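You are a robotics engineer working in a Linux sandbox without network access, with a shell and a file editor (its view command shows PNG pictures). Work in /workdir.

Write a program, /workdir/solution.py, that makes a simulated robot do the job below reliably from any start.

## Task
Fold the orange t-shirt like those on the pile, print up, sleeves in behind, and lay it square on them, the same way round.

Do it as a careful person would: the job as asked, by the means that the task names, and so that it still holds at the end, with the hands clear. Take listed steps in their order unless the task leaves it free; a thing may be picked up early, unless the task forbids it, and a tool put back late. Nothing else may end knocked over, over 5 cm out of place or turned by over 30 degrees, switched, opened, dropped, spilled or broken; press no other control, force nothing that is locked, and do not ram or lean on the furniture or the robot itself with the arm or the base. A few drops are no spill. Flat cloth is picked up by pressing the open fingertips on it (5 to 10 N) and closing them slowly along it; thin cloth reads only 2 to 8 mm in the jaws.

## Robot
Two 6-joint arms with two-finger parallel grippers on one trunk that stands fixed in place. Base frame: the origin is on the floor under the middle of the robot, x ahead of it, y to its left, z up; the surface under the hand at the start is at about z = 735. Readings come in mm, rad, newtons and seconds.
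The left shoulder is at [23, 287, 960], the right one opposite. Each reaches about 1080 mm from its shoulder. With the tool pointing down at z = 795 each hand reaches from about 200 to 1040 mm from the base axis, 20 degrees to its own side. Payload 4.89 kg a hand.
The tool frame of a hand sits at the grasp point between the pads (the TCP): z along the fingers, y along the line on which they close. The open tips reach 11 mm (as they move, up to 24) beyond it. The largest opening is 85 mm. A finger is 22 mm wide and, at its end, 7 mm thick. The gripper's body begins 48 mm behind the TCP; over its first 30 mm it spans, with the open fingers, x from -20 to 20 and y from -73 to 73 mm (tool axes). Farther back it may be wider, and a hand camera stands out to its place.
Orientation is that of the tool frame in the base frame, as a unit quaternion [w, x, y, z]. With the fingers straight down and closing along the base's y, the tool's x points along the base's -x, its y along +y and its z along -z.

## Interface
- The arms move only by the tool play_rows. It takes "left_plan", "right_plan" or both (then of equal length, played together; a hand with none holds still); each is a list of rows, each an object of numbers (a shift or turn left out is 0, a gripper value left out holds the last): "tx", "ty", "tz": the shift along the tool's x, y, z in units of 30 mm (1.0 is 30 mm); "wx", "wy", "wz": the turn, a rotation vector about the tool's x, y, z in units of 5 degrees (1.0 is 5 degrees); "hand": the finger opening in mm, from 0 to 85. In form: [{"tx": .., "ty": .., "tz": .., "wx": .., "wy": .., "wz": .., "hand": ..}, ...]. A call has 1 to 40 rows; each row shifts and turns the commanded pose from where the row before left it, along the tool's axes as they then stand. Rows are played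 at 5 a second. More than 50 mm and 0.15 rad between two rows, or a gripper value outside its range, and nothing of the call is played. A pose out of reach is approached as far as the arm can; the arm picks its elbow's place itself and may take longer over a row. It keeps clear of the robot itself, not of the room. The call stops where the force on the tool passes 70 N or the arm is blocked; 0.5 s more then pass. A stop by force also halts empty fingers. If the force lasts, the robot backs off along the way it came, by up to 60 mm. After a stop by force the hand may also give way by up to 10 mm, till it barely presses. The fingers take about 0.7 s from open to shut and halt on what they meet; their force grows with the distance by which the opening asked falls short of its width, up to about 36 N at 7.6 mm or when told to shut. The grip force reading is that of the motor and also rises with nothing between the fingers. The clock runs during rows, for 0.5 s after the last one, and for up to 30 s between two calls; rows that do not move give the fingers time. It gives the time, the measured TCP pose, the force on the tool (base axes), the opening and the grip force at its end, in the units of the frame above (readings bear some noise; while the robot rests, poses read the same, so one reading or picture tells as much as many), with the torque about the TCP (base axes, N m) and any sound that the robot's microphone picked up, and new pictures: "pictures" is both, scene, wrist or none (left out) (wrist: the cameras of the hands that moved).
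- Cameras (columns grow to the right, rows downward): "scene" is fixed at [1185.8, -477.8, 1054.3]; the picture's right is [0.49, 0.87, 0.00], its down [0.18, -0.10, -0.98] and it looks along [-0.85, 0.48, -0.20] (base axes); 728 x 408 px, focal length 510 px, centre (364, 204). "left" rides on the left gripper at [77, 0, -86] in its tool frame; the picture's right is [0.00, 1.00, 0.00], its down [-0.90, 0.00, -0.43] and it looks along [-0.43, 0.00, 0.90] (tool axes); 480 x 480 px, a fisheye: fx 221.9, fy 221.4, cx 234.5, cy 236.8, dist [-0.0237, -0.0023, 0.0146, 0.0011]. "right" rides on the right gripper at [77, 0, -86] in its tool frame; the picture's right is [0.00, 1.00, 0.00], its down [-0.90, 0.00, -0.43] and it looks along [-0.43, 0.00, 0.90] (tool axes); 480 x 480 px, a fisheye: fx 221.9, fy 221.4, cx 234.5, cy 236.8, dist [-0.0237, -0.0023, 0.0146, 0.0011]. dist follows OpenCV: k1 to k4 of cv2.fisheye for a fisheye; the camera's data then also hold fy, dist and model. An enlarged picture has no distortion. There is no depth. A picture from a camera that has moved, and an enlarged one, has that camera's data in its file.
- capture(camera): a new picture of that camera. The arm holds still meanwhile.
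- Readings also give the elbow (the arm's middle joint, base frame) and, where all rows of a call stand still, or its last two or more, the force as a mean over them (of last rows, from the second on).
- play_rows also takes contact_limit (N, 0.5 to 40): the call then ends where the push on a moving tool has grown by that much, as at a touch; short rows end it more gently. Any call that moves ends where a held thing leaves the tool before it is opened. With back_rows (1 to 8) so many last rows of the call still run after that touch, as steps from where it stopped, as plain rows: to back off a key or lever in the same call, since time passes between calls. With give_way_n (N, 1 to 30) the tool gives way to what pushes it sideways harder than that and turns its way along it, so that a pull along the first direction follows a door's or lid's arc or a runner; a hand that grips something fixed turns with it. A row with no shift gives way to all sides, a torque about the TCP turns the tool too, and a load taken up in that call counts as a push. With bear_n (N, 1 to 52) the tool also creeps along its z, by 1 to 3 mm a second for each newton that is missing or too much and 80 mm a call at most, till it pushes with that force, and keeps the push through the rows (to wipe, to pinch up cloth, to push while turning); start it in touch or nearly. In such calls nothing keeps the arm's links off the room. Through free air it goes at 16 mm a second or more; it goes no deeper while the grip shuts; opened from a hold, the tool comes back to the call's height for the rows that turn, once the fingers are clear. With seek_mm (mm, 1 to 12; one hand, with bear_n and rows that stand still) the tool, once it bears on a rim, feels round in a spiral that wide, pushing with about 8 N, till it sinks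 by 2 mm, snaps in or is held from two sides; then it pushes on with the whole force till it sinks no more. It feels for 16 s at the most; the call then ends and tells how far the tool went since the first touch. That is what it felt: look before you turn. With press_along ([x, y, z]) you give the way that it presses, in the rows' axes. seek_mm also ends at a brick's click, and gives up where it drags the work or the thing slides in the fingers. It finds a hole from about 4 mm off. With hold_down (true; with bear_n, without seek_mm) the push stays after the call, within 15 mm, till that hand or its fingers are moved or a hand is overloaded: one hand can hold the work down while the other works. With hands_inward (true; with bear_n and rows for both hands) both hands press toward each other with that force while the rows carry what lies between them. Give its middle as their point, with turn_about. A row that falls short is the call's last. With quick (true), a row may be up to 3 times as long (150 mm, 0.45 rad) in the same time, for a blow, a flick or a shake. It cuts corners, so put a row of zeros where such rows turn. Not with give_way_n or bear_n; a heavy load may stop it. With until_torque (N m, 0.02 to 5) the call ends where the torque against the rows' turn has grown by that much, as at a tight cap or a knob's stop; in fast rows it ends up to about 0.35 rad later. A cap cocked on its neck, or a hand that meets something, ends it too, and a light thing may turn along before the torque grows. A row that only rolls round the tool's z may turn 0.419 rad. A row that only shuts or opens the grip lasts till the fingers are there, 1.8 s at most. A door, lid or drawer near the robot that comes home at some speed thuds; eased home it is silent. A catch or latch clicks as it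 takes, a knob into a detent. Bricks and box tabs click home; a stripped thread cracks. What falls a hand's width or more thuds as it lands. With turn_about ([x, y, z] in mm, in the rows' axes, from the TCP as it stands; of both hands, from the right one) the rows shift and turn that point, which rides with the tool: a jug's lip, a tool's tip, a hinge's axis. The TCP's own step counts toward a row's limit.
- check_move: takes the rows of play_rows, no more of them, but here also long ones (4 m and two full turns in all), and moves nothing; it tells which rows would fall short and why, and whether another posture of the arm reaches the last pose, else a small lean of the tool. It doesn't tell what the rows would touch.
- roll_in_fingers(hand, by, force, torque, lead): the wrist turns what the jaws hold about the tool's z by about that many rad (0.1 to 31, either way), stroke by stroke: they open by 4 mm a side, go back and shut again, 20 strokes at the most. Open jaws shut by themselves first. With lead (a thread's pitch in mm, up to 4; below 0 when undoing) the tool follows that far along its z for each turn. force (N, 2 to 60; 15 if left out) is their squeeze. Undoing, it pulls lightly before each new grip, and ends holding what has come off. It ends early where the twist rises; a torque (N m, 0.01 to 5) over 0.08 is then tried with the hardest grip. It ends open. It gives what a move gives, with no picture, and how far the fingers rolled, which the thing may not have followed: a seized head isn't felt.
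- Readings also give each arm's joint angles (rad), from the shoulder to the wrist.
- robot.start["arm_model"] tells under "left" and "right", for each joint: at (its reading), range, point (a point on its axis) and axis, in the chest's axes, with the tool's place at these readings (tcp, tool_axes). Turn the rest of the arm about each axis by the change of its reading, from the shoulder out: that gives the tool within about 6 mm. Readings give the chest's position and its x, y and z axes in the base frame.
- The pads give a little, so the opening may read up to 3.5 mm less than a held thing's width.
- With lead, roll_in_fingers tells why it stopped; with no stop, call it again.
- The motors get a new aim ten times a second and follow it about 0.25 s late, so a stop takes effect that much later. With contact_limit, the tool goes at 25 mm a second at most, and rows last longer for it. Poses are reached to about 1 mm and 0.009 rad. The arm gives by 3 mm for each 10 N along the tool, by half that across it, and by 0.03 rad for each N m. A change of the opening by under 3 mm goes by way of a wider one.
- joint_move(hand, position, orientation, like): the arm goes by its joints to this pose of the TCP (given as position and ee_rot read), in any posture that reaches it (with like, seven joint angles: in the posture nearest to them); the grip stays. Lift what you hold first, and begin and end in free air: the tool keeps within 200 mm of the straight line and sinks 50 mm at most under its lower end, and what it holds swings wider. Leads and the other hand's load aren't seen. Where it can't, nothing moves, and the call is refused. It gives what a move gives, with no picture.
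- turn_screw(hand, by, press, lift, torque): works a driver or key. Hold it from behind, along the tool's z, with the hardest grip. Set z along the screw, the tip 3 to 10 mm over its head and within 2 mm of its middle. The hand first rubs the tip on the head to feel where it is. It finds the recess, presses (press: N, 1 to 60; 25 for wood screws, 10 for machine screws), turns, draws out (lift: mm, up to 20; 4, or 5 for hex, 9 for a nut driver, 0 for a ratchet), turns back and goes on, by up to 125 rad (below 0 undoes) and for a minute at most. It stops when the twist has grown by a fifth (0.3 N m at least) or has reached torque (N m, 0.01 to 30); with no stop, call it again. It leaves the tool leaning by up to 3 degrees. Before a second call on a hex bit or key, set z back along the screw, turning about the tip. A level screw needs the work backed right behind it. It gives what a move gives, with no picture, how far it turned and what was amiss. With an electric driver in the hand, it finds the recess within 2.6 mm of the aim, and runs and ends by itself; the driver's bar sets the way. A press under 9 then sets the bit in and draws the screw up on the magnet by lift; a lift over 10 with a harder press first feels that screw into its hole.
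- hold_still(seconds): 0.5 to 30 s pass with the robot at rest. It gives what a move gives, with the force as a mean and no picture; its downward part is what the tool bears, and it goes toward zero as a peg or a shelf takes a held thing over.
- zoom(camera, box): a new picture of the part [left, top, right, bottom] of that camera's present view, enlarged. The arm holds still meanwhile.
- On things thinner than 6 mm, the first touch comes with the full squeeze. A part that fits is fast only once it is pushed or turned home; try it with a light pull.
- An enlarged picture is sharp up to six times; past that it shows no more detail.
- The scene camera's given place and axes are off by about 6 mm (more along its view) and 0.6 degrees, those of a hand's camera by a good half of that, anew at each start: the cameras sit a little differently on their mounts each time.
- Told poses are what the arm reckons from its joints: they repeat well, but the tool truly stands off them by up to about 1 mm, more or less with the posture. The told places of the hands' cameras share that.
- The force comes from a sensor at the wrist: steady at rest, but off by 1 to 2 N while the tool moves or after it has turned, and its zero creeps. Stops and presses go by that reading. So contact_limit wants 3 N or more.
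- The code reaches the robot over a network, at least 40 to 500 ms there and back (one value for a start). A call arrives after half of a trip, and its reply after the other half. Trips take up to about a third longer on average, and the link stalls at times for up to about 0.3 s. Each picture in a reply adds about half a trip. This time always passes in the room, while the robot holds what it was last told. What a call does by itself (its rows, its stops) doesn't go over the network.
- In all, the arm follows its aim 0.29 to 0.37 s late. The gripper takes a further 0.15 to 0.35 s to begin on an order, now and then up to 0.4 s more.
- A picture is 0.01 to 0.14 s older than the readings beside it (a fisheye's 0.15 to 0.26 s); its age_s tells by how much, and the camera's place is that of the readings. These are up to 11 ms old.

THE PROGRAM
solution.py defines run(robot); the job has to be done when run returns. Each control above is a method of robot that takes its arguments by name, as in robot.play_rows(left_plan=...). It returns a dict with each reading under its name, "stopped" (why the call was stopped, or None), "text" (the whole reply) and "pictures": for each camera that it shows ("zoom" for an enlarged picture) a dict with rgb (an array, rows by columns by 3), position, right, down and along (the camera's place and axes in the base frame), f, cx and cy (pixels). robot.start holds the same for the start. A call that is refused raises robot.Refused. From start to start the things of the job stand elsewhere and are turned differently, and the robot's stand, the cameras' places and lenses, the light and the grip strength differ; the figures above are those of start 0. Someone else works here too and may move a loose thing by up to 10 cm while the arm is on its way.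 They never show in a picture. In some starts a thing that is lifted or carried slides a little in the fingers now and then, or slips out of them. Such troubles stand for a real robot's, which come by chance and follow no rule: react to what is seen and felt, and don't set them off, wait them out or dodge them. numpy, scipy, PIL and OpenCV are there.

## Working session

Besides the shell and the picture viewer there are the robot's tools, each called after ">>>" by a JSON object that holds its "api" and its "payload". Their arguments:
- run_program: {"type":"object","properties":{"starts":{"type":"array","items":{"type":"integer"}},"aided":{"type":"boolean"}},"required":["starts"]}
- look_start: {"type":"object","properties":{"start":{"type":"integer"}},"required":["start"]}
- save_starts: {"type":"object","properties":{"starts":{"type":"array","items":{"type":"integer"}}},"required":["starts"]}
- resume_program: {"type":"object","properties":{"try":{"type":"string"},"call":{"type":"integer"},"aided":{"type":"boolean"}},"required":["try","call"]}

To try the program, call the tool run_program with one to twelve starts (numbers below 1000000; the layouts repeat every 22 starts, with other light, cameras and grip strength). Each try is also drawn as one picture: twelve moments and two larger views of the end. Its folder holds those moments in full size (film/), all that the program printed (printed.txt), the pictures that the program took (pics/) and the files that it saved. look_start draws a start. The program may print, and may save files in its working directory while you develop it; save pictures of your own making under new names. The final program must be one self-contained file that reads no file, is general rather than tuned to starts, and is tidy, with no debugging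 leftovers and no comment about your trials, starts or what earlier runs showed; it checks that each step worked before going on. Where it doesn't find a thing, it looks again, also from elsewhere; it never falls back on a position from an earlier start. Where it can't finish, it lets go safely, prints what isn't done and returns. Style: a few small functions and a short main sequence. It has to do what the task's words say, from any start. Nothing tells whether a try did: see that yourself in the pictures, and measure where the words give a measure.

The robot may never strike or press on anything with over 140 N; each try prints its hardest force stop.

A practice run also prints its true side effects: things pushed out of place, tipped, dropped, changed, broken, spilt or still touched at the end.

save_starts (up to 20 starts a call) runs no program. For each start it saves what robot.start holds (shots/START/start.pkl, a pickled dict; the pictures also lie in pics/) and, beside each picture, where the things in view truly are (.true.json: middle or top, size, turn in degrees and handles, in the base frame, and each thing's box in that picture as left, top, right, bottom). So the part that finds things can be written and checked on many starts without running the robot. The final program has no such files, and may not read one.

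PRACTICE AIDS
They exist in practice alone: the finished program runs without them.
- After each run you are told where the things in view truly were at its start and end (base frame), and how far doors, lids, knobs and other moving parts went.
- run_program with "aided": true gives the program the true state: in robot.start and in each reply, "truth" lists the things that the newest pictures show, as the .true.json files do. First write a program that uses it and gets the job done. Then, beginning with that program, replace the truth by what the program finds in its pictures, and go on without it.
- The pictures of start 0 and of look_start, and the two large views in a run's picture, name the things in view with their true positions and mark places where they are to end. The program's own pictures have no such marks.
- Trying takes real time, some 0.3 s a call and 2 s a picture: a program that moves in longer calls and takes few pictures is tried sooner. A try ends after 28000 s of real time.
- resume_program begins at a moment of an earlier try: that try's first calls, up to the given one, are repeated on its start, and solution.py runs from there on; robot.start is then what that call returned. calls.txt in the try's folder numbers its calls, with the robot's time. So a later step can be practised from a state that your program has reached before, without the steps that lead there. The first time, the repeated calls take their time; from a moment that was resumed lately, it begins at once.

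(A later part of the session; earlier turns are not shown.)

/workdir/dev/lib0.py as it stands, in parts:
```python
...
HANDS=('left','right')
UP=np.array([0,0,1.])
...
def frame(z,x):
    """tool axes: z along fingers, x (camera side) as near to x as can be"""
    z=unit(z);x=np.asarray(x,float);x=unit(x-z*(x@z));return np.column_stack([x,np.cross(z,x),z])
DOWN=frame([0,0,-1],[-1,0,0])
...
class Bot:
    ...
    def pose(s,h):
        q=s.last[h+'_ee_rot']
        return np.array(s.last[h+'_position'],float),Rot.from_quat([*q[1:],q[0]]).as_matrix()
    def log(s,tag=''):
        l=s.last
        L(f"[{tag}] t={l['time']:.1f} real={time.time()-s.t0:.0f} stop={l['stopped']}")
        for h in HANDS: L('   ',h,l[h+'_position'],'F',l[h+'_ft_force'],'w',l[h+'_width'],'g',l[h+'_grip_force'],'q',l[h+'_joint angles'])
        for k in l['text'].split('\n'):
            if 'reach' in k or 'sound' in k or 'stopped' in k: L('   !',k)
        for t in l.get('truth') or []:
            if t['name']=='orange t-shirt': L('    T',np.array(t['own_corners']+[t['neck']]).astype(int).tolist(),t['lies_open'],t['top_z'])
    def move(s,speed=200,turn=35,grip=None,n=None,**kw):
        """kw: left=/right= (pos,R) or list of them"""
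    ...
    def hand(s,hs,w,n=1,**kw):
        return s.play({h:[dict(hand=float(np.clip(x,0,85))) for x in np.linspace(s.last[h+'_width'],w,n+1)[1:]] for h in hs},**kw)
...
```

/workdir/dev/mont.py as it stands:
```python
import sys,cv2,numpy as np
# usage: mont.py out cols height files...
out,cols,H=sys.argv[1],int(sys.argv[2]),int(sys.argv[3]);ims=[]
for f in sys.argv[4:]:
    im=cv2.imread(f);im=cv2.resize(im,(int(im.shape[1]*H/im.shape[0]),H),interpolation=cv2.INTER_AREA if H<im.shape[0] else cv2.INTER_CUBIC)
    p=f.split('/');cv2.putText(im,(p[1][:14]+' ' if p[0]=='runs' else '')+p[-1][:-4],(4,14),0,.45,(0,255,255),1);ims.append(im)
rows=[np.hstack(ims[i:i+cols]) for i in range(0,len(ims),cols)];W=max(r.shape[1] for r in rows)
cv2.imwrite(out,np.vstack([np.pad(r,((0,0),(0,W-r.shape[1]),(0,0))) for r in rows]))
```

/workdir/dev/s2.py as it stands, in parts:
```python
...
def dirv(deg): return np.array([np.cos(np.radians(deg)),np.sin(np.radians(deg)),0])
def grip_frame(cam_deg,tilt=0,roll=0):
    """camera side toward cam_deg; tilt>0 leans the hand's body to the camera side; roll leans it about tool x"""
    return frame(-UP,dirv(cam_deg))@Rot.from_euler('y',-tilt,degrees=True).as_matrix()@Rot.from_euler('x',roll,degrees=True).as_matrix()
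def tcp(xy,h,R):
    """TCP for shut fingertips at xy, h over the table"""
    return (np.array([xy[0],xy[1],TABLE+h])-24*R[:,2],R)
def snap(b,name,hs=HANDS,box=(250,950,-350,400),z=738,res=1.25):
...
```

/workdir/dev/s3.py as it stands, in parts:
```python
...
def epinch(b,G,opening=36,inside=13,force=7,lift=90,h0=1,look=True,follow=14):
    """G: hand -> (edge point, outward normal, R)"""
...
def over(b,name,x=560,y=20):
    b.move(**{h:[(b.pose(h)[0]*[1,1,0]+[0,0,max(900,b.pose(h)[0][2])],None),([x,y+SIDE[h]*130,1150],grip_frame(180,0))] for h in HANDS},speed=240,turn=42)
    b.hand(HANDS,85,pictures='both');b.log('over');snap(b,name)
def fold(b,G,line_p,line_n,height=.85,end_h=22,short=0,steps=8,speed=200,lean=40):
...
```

View /workdir/v/a.png

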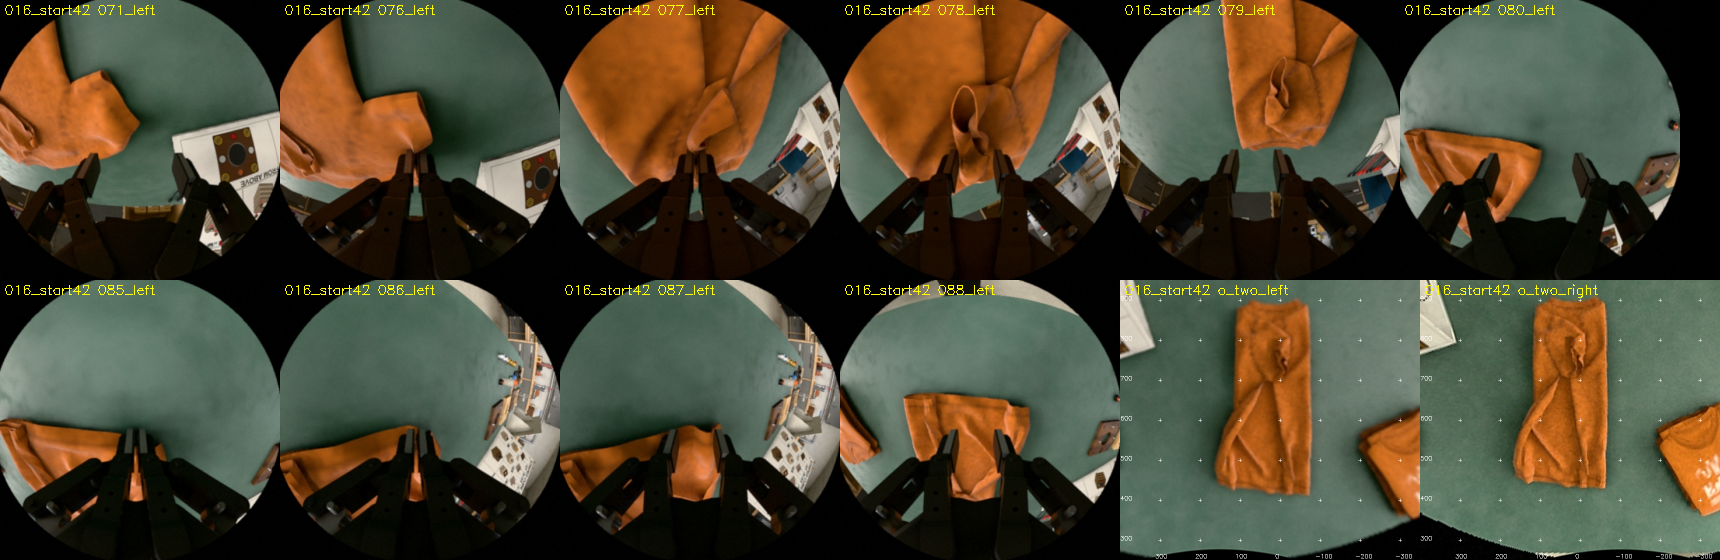

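```bash
cd /workdir && cat > dev/e.py <<'E'
def run(robot):
    b=Bot(robot)
    b.move(left=([760,240,1000],None),right=([480,-50,1000],None),speed=240)
    G=epinch(b,{'left':((770,266),dirv(90),grip_frame(180,22)),'right':((448,186),dirv(90),grip_frame(180))},h0=2)
    if min(b.last[h+'_width'] for h in HANDS)<.3: return
    fold(b,G,np.array([0,124]),dirv(90),lean=15,end_h=22,short=-6)
    over(b,'two',720)
E
cat dev/lib0.py dev/s1.py dev/s2.py dev/s3.py dev/e.py > solution.py
```

```text
(no output)
```

>>> {"api": "resume_program", "payload": {"try": "014_start42", "call": 48, "aided": true}}

```text
start 42: the program ran to its end; ended at 135 s after 11 calls; force stops 0; side effects: cs leaflet was pushed out of place; picture: runs/017_start42/film.png
truly, at the start (base frame, mm): orange t-shirt middle [478.0, 19.0, 765.0], its own corners (two of the hem, then the upper outer ends) [[409.0, 61.0, 737.0], [458.0, -6.0, 740.0], [441.0, -60.0, 736.0], [450.0, 120.0, 736.0]], the middle of its top edge [565.0, -33.0, 744.0], 18% lying open; leaflet middle [738.0, 530.0, 868.0], turned -90.0 degrees; folded orange t-shirt middle [504.0, -329.0, 766.0], turned -63.0 degrees; walnut front plate middle [545.0, 470.0, 745.0], turned -88.0 degrees; folded orange t-shirt middle [511.0, -320.0, 745.0], turned -65.0 degrees; copper dome tweeter middle [415.0, 450.0, 744.0], turned -90.0 degrees; felt damper middle [415.0, 510.0, 755.0], turned -90.0 degrees; birch driver board middle [545.0, 630.0, 743.0], turned -92.0 degrees
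truly, at the end (base frame, mm): orange t-shirt middle [673.0, 20.0, 743.0], its own corners (two of the hem, then the upper outer ends) [[430.0, -21.0, 755.0], [422.0, 52.0, 755.0], [768.0, -16.0, 756.0], [783.0, 63.0, 755.0]], the middle of its top edge [895.0, 17.0, 737.0], 47% lying open; folded orange t-shirt middle [504.0, -328.0, 766.0], turned -63.0 degrees; folded orange t-shirt middle [511.0, -320.0, 745.0], turned -65.0 degrees
```

```bash
cd /workdir; D=runs/$(ls runs|tail -1); cat $D/log.txt| cut -c1-100 ; python3 dev/mont.py v/a.png 4 360 $(ls $D/pics/*right.png | tail -6|head -5) $D/o_*.png $(ls $D/pics/*scene.png | tail -2|head -1)
```

```text
[near] t=119.9 real=3 stop=None
    left [761.3, 266.3, 804.7] F [0.5, -0.4, -1.2] w 70.4 g 0.2 q [0.031, 0.682, 0.0, 1.754, 2.822, 
    right [447.0, 187.7, 807.2] F [0.3, 0.3, -0.2] w 70.0 g 0.1 q [0.815, 0.74, 0.0, 1.438, 2.176, 1
    T [[433, -24, 756], [422, 187, 737], [781, 241, 736], [795, 94, 758], [895, 17, 737]] 0.7 761.0
edge left -3.0
edge right 8.5
{'left': 6.8, 'right': 3.2} [np.float64(762.5), np.float64(761.1)]
{'left': 9.9, 'right': 6.5} [np.float64(762.1), np.float64(761.0)]
[pinched] t=125.3 real=22 stop=None
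    left [761.3, 237.0, 763.3] F [-0.8, 2.6, 11.5] w 3.2 g 19.1 q [0.08, 0.773, 0.0, 1.73, 2.887, 1.
    right [448.3, 169.1, 761.9] F [0.1, 3.0, 9.5] w 3.2 g 23.2 q [0.794, 0.777, 0.0, 1.52, 2.302, 1.
    T [[430, -18, 757], [427, 177, 745], [783, 237, 742], [795, 95, 758], [895, 17, 737]] 0.68 762.0
[folded] t=128.6 real=38 stop=None
    left [760.2, -0.7, 771.3] F [-0.9, 0.8, -0.5] w 3.2 g 19.1 q [0.492, 0.976, 0.0, 1.234, 2.443, 1
    right [447.5, 66.3, 775.9] F [1.0, 0.4, -0.3] w 3.2 g 23.9 q [0.593, 0.581, 0.0, 1.946, 2.677, 1
    T [[430, -20, 757], [424, 77, 761], [783, 5, 751], [795, 79, 757], [895, 17, 737]] 0.47 773.0
[over] t=135.0 real=56 stop=None
    left [750.5, 9.3, 955.8] F [0.1, 0.0, -1.2] w 85.2 g 0.1 q [0.403, 0.674, 0.0, 1.243, 2.194, 1.6
    right [497.0, 10.3, 945.7] F [0.5, 0.2, -0.5] w 85.2 g 0.1 q [0.557, 0.351, 0.0, 1.674, 2.023, 1
    T [[430, -21, 755], [422, 52, 755], [768, -16, 756], [783, 63, 755], [895, 17, 737]] 0.47 769.0
```

View /workdir/v/a.png

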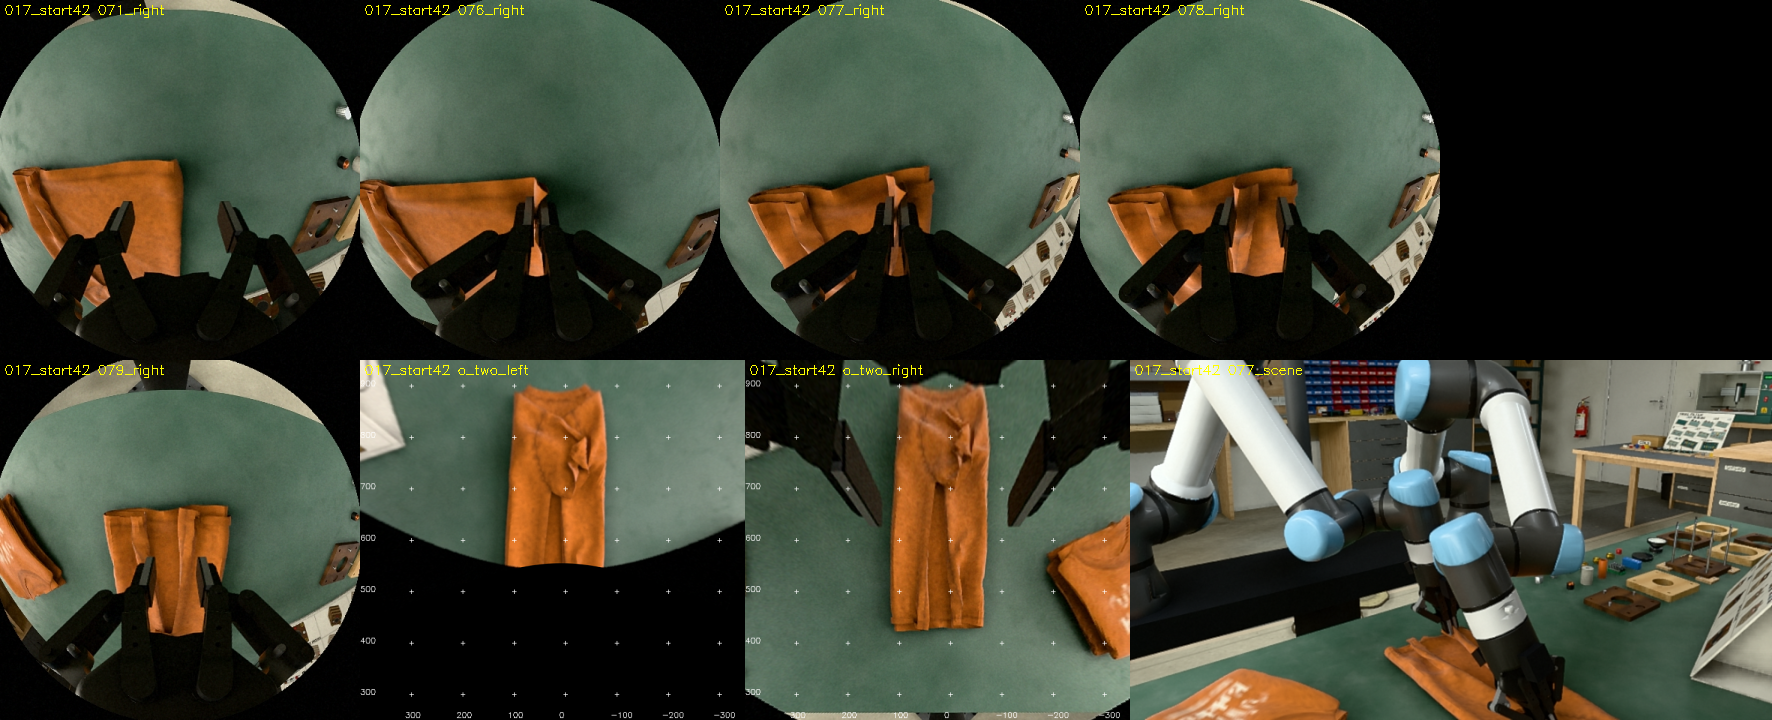

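```bash
cd /workdir && cat > dev/e.py <<'E'
def lean(n,deg): return Rot.from_rotvec(np.cross(UP,n)*np.radians(deg)).as_matrix()
def run(robot):
    b=Bot(robot)
    b.move(left=[([700,200,1000],None),([470,150,950],grip_frame(90,25))],right=[([450,-120,1000],None),([450,-120,950],grip_frame(-90,25))],speed=240,turn=42)
    n=dirv(180)
    G=epinch(b,{'left':((424,86),n,lean(n,7)@grip_frame(90,25)),'right':((424,-40),n,lean(n,7)@grip_frame(-90,25))},h0=6,opening=44,inside=15,follow=18)
    if min(b.last[h+'_width'] for h in HANDS)<.3: return
    fold(b,G,np.array([648,0]),n,lean=25,end_h=34,short=0)
    over(b,'half',820)
E
cat dev/lib0.py dev/s1.py dev/s2.py dev/s3.py dev/e.py > solution.py
```

```text
(no output)
```

>>> {"api": "resume_program", "payload": {"try": "017_start42", "call": 59, "aided": true}}

```text
start 42: the program ran to its end; ended at 159 s after 11 calls; force stops 0; side effects: cs leaflet was pushed out of place; picture: runs/018_start42/film.png
truly, at the start (base frame, mm): orange t-shirt middle [478.0, 19.0, 765.0], its own corners (two of the hem, then the upper outer ends) [[409.0, 61.0, 737.0], [458.0, -6.0, 740.0], [441.0, -60.0, 736.0], [450.0, 120.0, 736.0]], the middle of its top edge [565.0, -33.0, 744.0], 18% lying open; leaflet middle [738.0, 530.0, 868.0], turned -90.0 degrees; folded orange t-shirt middle [504.0, -329.0, 766.0], turned -63.0 degrees; walnut front plate middle [545.0, 470.0, 745.0], turned -88.0 degrees; folded orange t-shirt middle [511.0, -320.0, 745.0], turned -65.0 degrees; copper dome tweeter middle [415.0, 450.0, 744.0], turned -90.0 degrees; felt damper middle [415.0, 510.0, 755.0], turned -90.0 degrees; birch driver board middle [545.0, 630.0, 743.0], turned -92.0 degrees
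truly, at the end (base frame, mm): orange t-shirt middle [764.0, 19.0, 749.0], its own corners (two of the hem, then the upper outer ends) [[874.0, 1.0, 739.0], [887.0, 53.0, 747.0], [767.0, -15.0, 752.0], [782.0, 64.0, 751.0]], the middle of its top edge [893.0, 17.0, 737.0], 25% lying open
```

```bash
cd /workdir; D=runs/$(ls runs|tail -1); cat $D/log.txt| cut -c1-100 ; python3 dev/mont.py v/a.png 4 360 $(ls $D/pics/*right.png | tail -6|head -5) $D/o_*.png $(ls $D/pics/*scene.png | tail -1|head -1)
```

```text
[near] t=140.7 real=5 stop=None
    left [419.7, 95.8, 808.2] F [-0.4, 0.0, -3.4] w 70.4 g 0.1 q [0.244, 0.305, 0.0, 2.433, 2.957, 1
    right [421.0, -49.9, 808.1] F [-4.2, 1.7, 6.9] w 70.4 g 0.0 q [0.358, 0.365, 0.0, 2.36, 2.997, 1
    T [[430, -21, 755], [422, 52, 755], [768, -16, 756], [783, 63, 755], [895, 17, 737]] 0.47 769.0
edge left 6.0
edge right -1.0
{'left': 3.8, 'right': 3.1000000000000005} [np.float64(762.7), np.float64(762.7)]
{'left': 8.1, 'right': 7.2} [np.float64(762.4), np.float64(762.2)]
[pinched] t=146.2 real=23 stop=None
    left [447.9, 95.9, 763.3] F [-2.0, 0.1, 7.9] w 4.4 g 24.1 q [0.232, 0.487, 0.0, 2.382, 3.1, 1.18
    right [454.8, -50.1, 764.1] F [-5.9, 3.2, 18.2] w 4.0 g 23.2 q [0.325, 0.529, 0.0, 2.292, 3.079,
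    T [[438, -16, 762], [441, 56, 766], [766, -15, 756], [780, 64, 755], [893, 17, 737]] 0.45 769.0
[folded] t=150.2 real=45 stop=None
    left [852.3, 94.8, 783.2] F [-0.6, 0.0, -2.2] w 4.4 g 24.0 q [0.101, 1.229, 0.0, 0.56, 1.517, 1.
    right [845.4, -51.1, 784.3] F [-2.5, 1.2, 6.2] w 4.0 g 23.9 q [0.154, 1.244, 0.0, 0.529, 1.534, 
    T [[861, -5, 778], [854, 52, 783], [767, -15, 752], [782, 64, 750], [893, 17, 737]] 0.25 783.0
[over] t=158.9 real=69 stop=None
    left [818.3, 149.4, 1149.6] F [-0.3, -0.4, -0.6] w 85.2 g 0.2 q [0.176, 0.99, 0.0, 0.051, 1.042,
    right [818.9, -108.7, 1139.0] F [-0.2, 0.3, 0.2] w 85.2 g 0.1 q [0.223, 0.99, 0.0, 0.091, 1.114,
    T [[874, 1, 739], [887, 53, 747], [767, -15, 752], [782, 64, 751], [893, 17, 737]] 0.25 777.0
```

View /workdir/v/a.png

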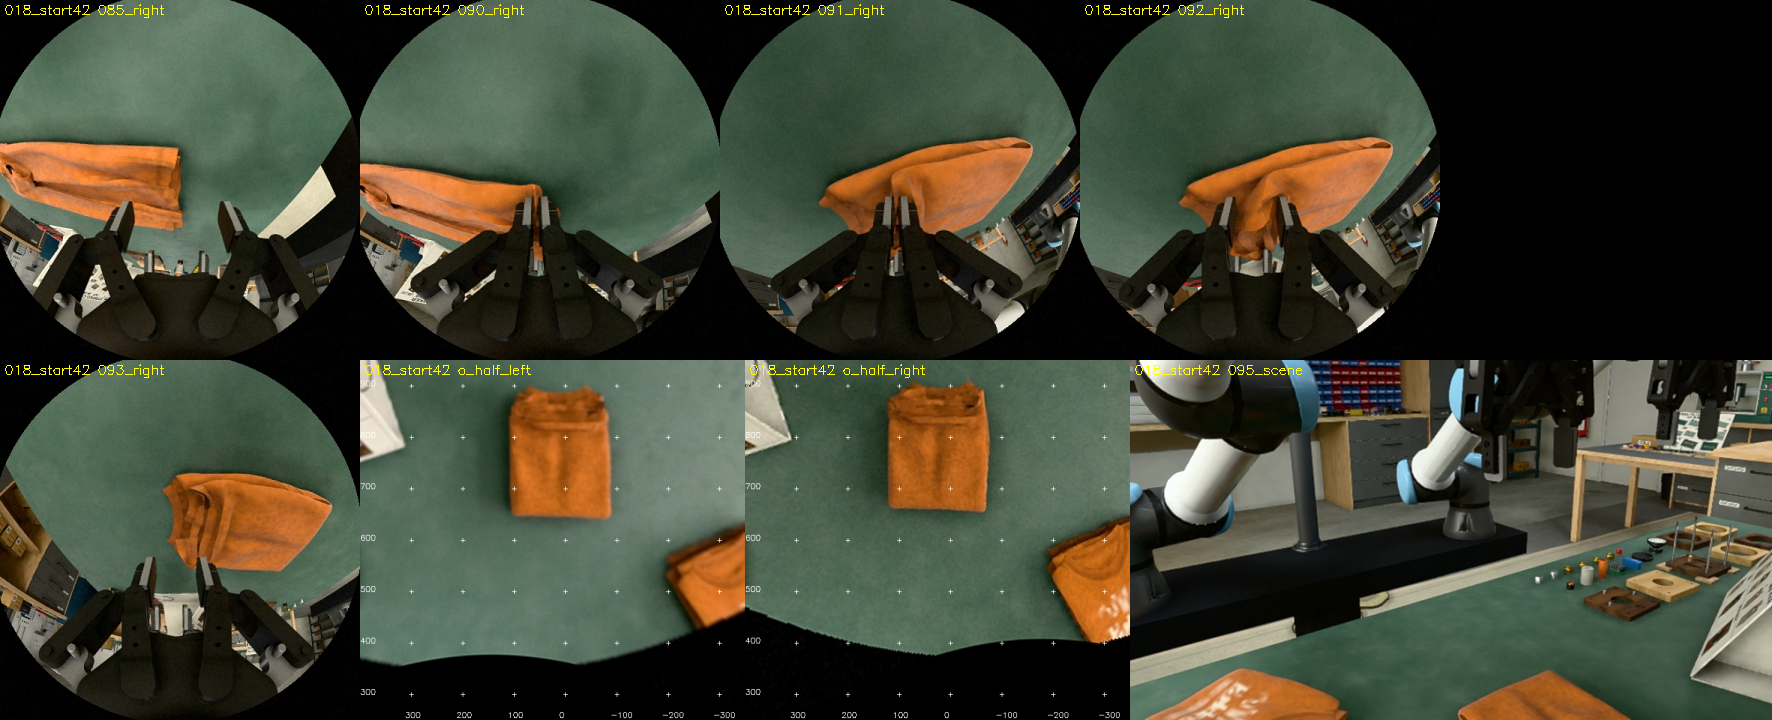

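```bash
cd /workdir && cat > dev/e.py <<'E'
def lean(n,deg): return Rot.from_rotvec(np.cross(UP,n)*np.radians(deg)).as_matrix()
def run(robot):
    b=Bot(robot)
    b.move(left=([520,330,1050],frame([0.1,-1,-.3],[0,0,-1])),right=([620,-50,950],grip_frame(-90)),speed=240,turn=42)
    n=dirv(180);h='right'
    G=epinch(b,{h:((654,21),n,lean(n,7)@grip_frame(-90))},h0=6,opening=44,inside=15,follow=18)
    if b.last[h+'_width']<.3: return
    p,R=G[h]
    b.move(right=[tcp(p+[20,0,0],90,grip_frame(-90)),tcp(p+[90,0,0],190,grip_frame(-90)),tcp(p+[130,0,0],330,grip_frame(-90))],pictures='both');b.log('up')
    c=dirv(27);C=np.array([504,-329,0]);R=grip_frame(117);Lh=222
    b.move(right=[tcp((700,-130),330,grip_frame(-165)),tcp(C+c*150,310,R),tcp(C+c*135,41+Lh+10,lean(-c,10)@R)],pictures='both');b.log('above')
    b.move(right=[tcp(C+c*100,41+Lh-10,lean(-c,15)@R),tcp(C+c*0,41+140,lean(-c,25)@R)],pictures='both',speed=150);b.log('mid')
    b.move(right=[tcp(C-c*80,41+55,lean(-c,40)@R),tcp(C-c*104,41+20,lean(-c,45)@R)],pictures='both',speed=150);b.log('down')
    b.hand([h],30,pictures='wrist');p,R1=b.pose(h)
    b.move(right=[(p-R1[:,2]*50,R1),([600,-300,1000],DOWN)],pictures='both',speed=240,turn=42);b.log('end');snap(b,'pile',['right'],(300,720,-550,-100),790,.8)
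E
cat dev/lib0.py dev/s1.py dev/s2.py dev/s3.py dev/e.py > solution.py
```

```text
(no output)
```

>>> {"api": "resume_program", "payload": {"try": "018_start42", "call": 70, "aided": true}}

```text
start 42: the program ran to its end; ended at 185 s after 13 calls; force stops 0; side effects: cs leaflet was pushed out of place; shop tee is still touched; picture: runs/019_start42/film.png
truly, at the start (base frame, mm): orange t-shirt middle [478.0, 19.0, 765.0], its own corners (two of the hem, then the upper outer ends) [[409.0, 61.0, 737.0], [458.0, -6.0, 740.0], [441.0, -60.0, 736.0], [450.0, 120.0, 736.0]], the middle of its top edge [565.0, -33.0, 744.0], 18% lying open; leaflet middle [738.0, 530.0, 868.0], turned -90.0 degrees; folded orange t-shirt middle [504.0, -329.0, 766.0], turned -63.0 degrees; walnut front plate middle [545.0, 470.0, 745.0], turned -88.0 degrees; folded orange t-shirt middle [511.0, -320.0, 745.0], turned -65.0 degrees; copper dome tweeter middle [415.0, 450.0, 744.0], turned -90.0 degrees; felt damper middle [415.0, 510.0, 755.0], turned -90.0 degrees; birch driver board middle [545.0, 630.0, 743.0], turned -92.0 degrees
truly, at the end (base frame, mm): orange t-shirt middle [507.0, -323.0, 805.0], its own corners (two of the hem, then the upper outer ends) [[554.0, -290.0, 778.0], [590.0, -317.0, 780.0], [486.0, -280.0, 795.0], [560.0, -340.0, 805.0]], the middle of its top edge [618.0, -261.0, 754.0], 21% lying open; folded orange t-shirt middle [504.0, -328.0, 766.0], turned -63.0 degrees; folded orange t-shirt middle [511.0, -320.0, 745.0], turned -65.0 degrees; walnut front plate middle [545.0, 470.0, 745.0], turned -88.0 degrees; copper dome tweeter middle [415.0, 450.0, 744.0], turned -90.0 degrees; felt damper middle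 [415.0, 510.0, 755.0], turned -90.0 degrees; aluminium knob middle [340.0, 420.0, 743.0], turned -90.0 degrees; leaflet middle [815.0, 544.0, 868.0], turned -72.0 degrees; birch driver board middle [545.0, 630.0, 743.0], turned -92.0 degrees
```

```bash
cd /workdir; D=runs/$(ls runs|tail -1); grep -v left $D/log.txt| cut -c1-100 ; python3 dev/mont.py v/a.png 4 270 $(ls $D/pics/*scene.png | tail -5) $(ls $D/pics/*right.png | tail -7|head -6) $D/o_*.png 
```

```text
[near] t=164.0 real=4 stop=None
    right [650.0, 22.0, 809.1] F [-2.5, 1.8, 7.0] w 70.4 g 0.0 q [0.478, 0.745, 0.0, 1.463, 2.309, 1
    T [[874, 1, 739], [887, 53, 747], [767, -15, 752], [782, 64, 751], [893, 17, 737]] 0.25 777.0
edge right -5.0
{'right': 0.8999999999999995} [np.float64(764.3)]
{'right': 3.8999999999999995} [np.float64(760.8)]
{'right': 5.3999999999999995} [np.float64(760.5)]
[pinched] t=170.2 real=42 stop=None
    right [689.0, 21.4, 764.2] F [-6.9, 1.8, 18.7] w 7.2 g 13.7 q [0.454, 0.867, 0.0, 1.367, 2.344, 
    T [[872, 0, 739], [885, 53, 746], [766, -14, 751], [780, 64, 751], [891, 17, 737]] 0.23 784.0
[up] t=173.0 real=68 stop=None
    right [806.1, 20.0, 1027.8] F [-3.2, 1.4, 6.3] w 4.8 g 24.1 q [0.379, 1.173, 0.0, 0.019, 1.19, 1
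   ! right hand out of reach, approached as far as the arm can: row 10 (row 10: joint 3 at its end (
    T [[828, -5, 815], [823, 39, 800], [805, -19, 912], [805, 53, 891], [811, 4, 780]] 0.08 1034.0
[above] t=178.8 real=109 stop=None
    right [619.6, -268.7, 1030.3] F [3.1, 0.1, -5.9] w 4.4 g 23.8 q [-0.003, 0.126, 0.0, 1.778, 2.05
    T [[586, -265, 816], [617, -296, 800], [604, -233, 910], [641, -296, 889], [611, -253, 781]] 0.0
[mid] t=180.9 real=123 stop=None
    right [495.0, -333.8, 937.4] F [3.4, 0.1, -5.2] w 4.4 g 23.6 q [-0.284, -0.176, 0.0, 2.452, 2.60
    T [[554, -290, 778], [591, -314, 779], [497, -278, 820], [569, -336, 812], [604, -255, 755]] 0.1
[down] t=182.5 real=140 stop=None
    right [442.1, -359.9, 876.7] F [2.8, 0.6, -5.3] w 4.0 g 23.9 q [-0.56, -0.166, 0.0, 2.784, 2.965
   ! right hand out of reach, approached as far as the arm can: row 4 (row 4: the arm would meet the
    T [[554, -290, 778], [589, -317, 780], [485, -281, 795], [559, -340, 805], [616, -261, 753]] 0.2
[end] t=184.8 real=162 stop=None
    right [438.2, -361.3, 882.8] F [2.5, 0.4, -5.8] w 30.4 g 0.1 q [-0.574, -0.223, 0.0, 2.784, 2.90
   ! right hand out of reach, approached as far as the arm can: row 1 (row 1: the arm would meet the
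    T [[554, -290, 778], [590, -317, 780], [486, -280, 795], [560, -340, 805], [618, -261, 754]] 0.2
```

View /workdir/v/a.png

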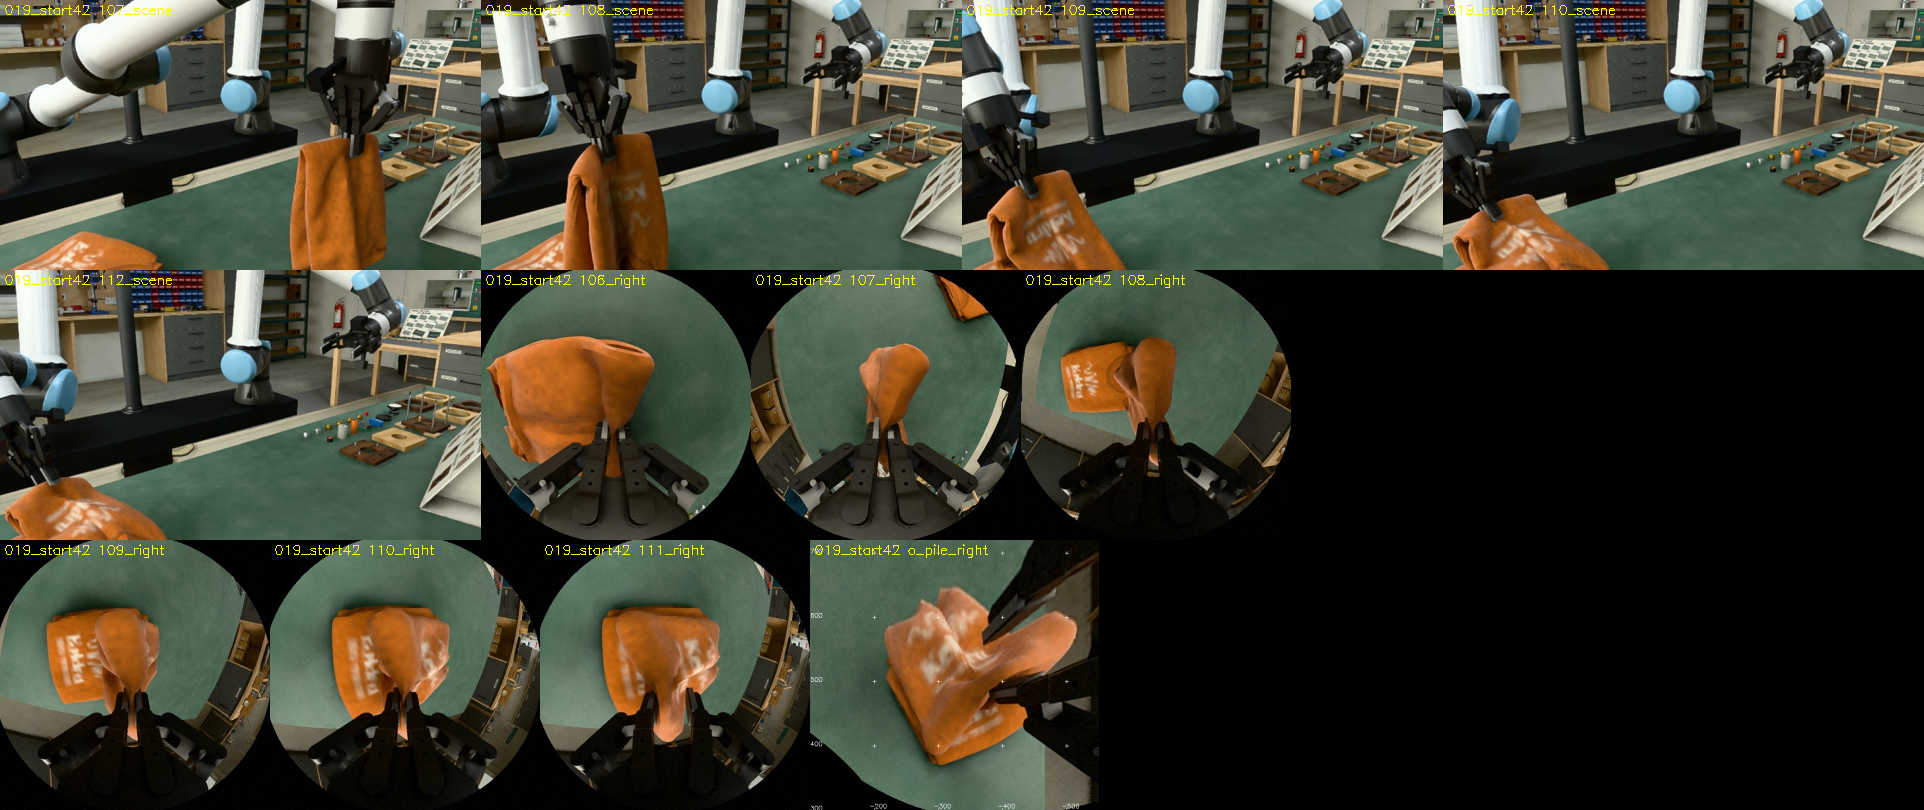

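```bash
cd /workdir && tail -8 runs/019_start42/calls.txt | tr '\n' ';'; grep '!' runs/019_start42/log.txt; cat > dev/e.py <<'E'
def lean(n,deg): return Rot.from_rotvec(np.cross(UP,n)*np.radians(deg)).as_matrix()
def run(robot):
    b=Bot(robot);h='right'
    c=dirv(27);C=np.array([504,-329,0]);R=grip_frame(117);Lh=222
    b.move(right=[tcp(C-c*80,41+55,lean(-c,10)@R),tcp(C-c*100,41+20,lean(-c,10)@R)],pictures='both',speed=150);b.log('down')
    b.hand([h],40,pictures='wrist');p,R1=b.pose(h)
    b.move(right=[(p-c*25+UP*15,R),(p-c*30+UP*70,R),([600,-300,1000],DOWN)],pictures='both',speed=240,turn=42);b.log('end');snap(b,'pile',['right'],(300,720,-550,-100),790,.8)
E
cat dev/lib0.py dev/s1.py dev/s2.py dev/s3.py dev/e.py > solution.py
```

```text
76 168.3 s play_rows;77 170.2 s play_rows;78 173.0 s play_rows;79 178.8 s play_rows;80 180.9 s play_rows;81 182.5 s play_rows;82 183.9 s play_rows;83 184.8 s play_rows;   ! right hand out of reach, approached as far as the arm can: row 10 (row 10: joint 3 at its end (1 is at the shoulder); short by 20.0 mm and 0.0 rad)
   ! right hand out of reach, approached as far as the arm can: row 4 (row 4: the arm would meet the robot's body; short by 14.0 mm and 0.035 rad)
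   ! right hand out of reach, approached as far as the arm can: row 1 (row 1: the arm would meet the robot's body; short by 18.0 mm and 0.0 rad)
```

>>> {"api": "resume_program", "payload": {"try": "019_start42", "call": 80, "aided": true}}

```text
start 42: the program ran to its end; ended at 188 s after 3 calls; force stops 0; side effects: cs leaflet was pushed out of place; picture: runs/020_start42/film.png
truly, at the start (base frame, mm): orange t-shirt middle [478.0, 19.0, 765.0], its own corners (two of the hem, then the upper outer ends) [[409.0, 61.0, 737.0], [458.0, -6.0, 740.0], [441.0, -60.0, 736.0], [450.0, 120.0, 736.0]], the middle of its top edge [565.0, -33.0, 744.0], 18% lying open; leaflet middle [738.0, 530.0, 868.0], turned -90.0 degrees; folded orange t-shirt middle [504.0, -329.0, 766.0], turned -63.0 degrees; walnut front plate middle [545.0, 470.0, 745.0], turned -88.0 degrees; folded orange t-shirt middle [511.0, -320.0, 745.0], turned -65.0 degrees; copper dome tweeter middle [415.0, 450.0, 744.0], turned -90.0 degrees; felt damper middle [415.0, 510.0, 755.0], turned -90.0 degrees; birch driver board middle [545.0, 630.0, 743.0], turned -92.0 degrees
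truly, at the end (base frame, mm): orange t-shirt middle [486.0, -336.0, 795.0], its own corners (two of the hem, then the upper outer ends) [[546.0, -293.0, 778.0], [578.0, -324.0, 785.0], [476.0, -287.0, 792.0], [537.0, -358.0, 800.0]], the middle of its top edge [601.0, -270.0, 778.0], 24% lying open; folded orange t-shirt middle [504.0, -328.0, 766.0], turned -63.0 degrees; folded orange t-shirt middle [511.0, -320.0, 745.0], turned -65.0 degrees; walnut front plate middle [545.0, 470.0, 745.0], turned -88.0 degrees; copper dome tweeter middle [415.0, 450.0, 744.0], turned -90.0 degrees; felt damper middle [415.0, 510.0, 755.0], turned -90.0 degrees; aluminium knob middle [340.0, 420.0, 743.0], turned -90.0 degrees; leaflet middle [815.0, 544.0, 868.0], turned -72.0 degrees; birch driver board middle [545.0, 630.0, 743.0], turned -92.0 degrees
```

```bash
cd /workdir; D=runs/$(ls runs|tail -1); grep -v left $D/log.txt| cut -c1-150 ; python3 dev/mont.py v/a.png 3 400 $(ls $D/pics/*scene.png | tail -1) $(ls $D/pics/*right.png | tail -3) $D/o_*.png 
```

```text
[down] t=182.9 real=19 stop=None
    right [410.5, -375.8, 820.1] F [3.3, -0.4, -4.4] w 4.4 g 24.0 q [-0.361, -0.033, 0.0, 2.644, 2.73, 1.44, 0.749]
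    T [[545, -293, 778], [577, -324, 786], [476, -287, 792], [536, -358, 799], [601, -270, 778]] 0.22 834.0
[end] t=187.7 real=49 stop=None
    right [600.5, -298.3, 1000.5] F [0.3, 0.6, -0.1] w 40.4 g 0.1 q [-0.021, 0.166, 0.0, 1.759, 1.925, 1.576, -0.024]
    T [[546, -293, 778], [578, -324, 785], [476, -287, 792], [537, -358, 800], [601, -270, 778]] 0.24 834.0
```

View /workdir/v/a.png

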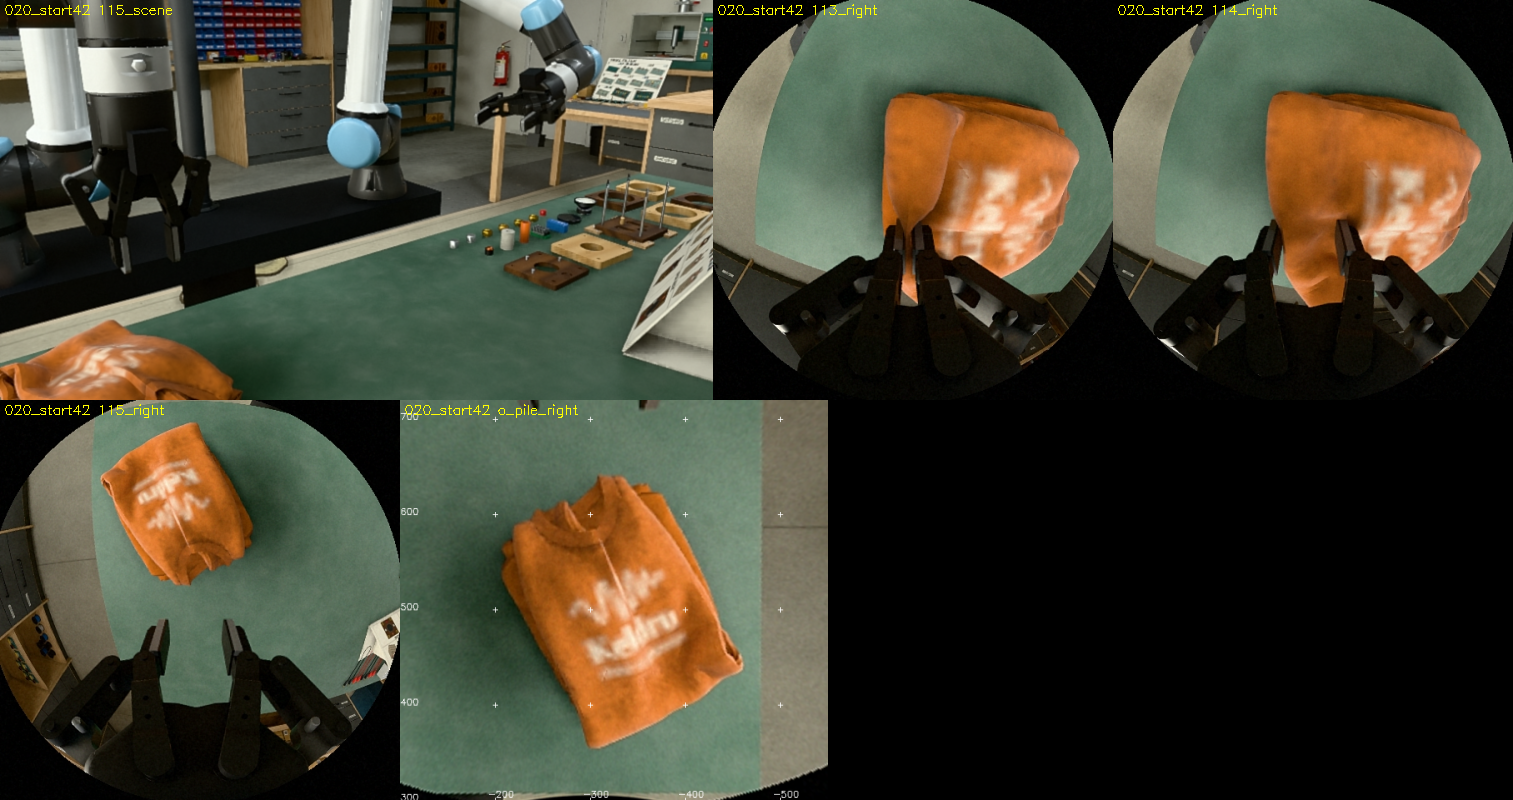

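```bash
cd /workdir
for s in 4 20 92; do ls runs/008_start$s/pics/*right.png | tail -1; ls runs/008_start$s/pics/*left.png | tail -1; done > /tmp/l; python3 dev/mont.py v/a.png 4 420 $(cat /tmp/l); for s in 4 20 92; do tail -1 runs/008_start$s/log.txt; done
```

```text
    T [[509, 110, 749], [469, 46, 746], [650, -16, 736], [649, 187, 736], [735, -26, 743]] 0.37 783.0
    T [[613, 141, 736], [691, 43, 736], [807, 134, 741], [320, 65, 745], [574, 48, 758]] 0.41 785.0
    T [[605, 34, 761], [312, 95, 756], [644, -55, 737], [708, 114, 736], [760, 59, 737]] 0.36 780.0
```

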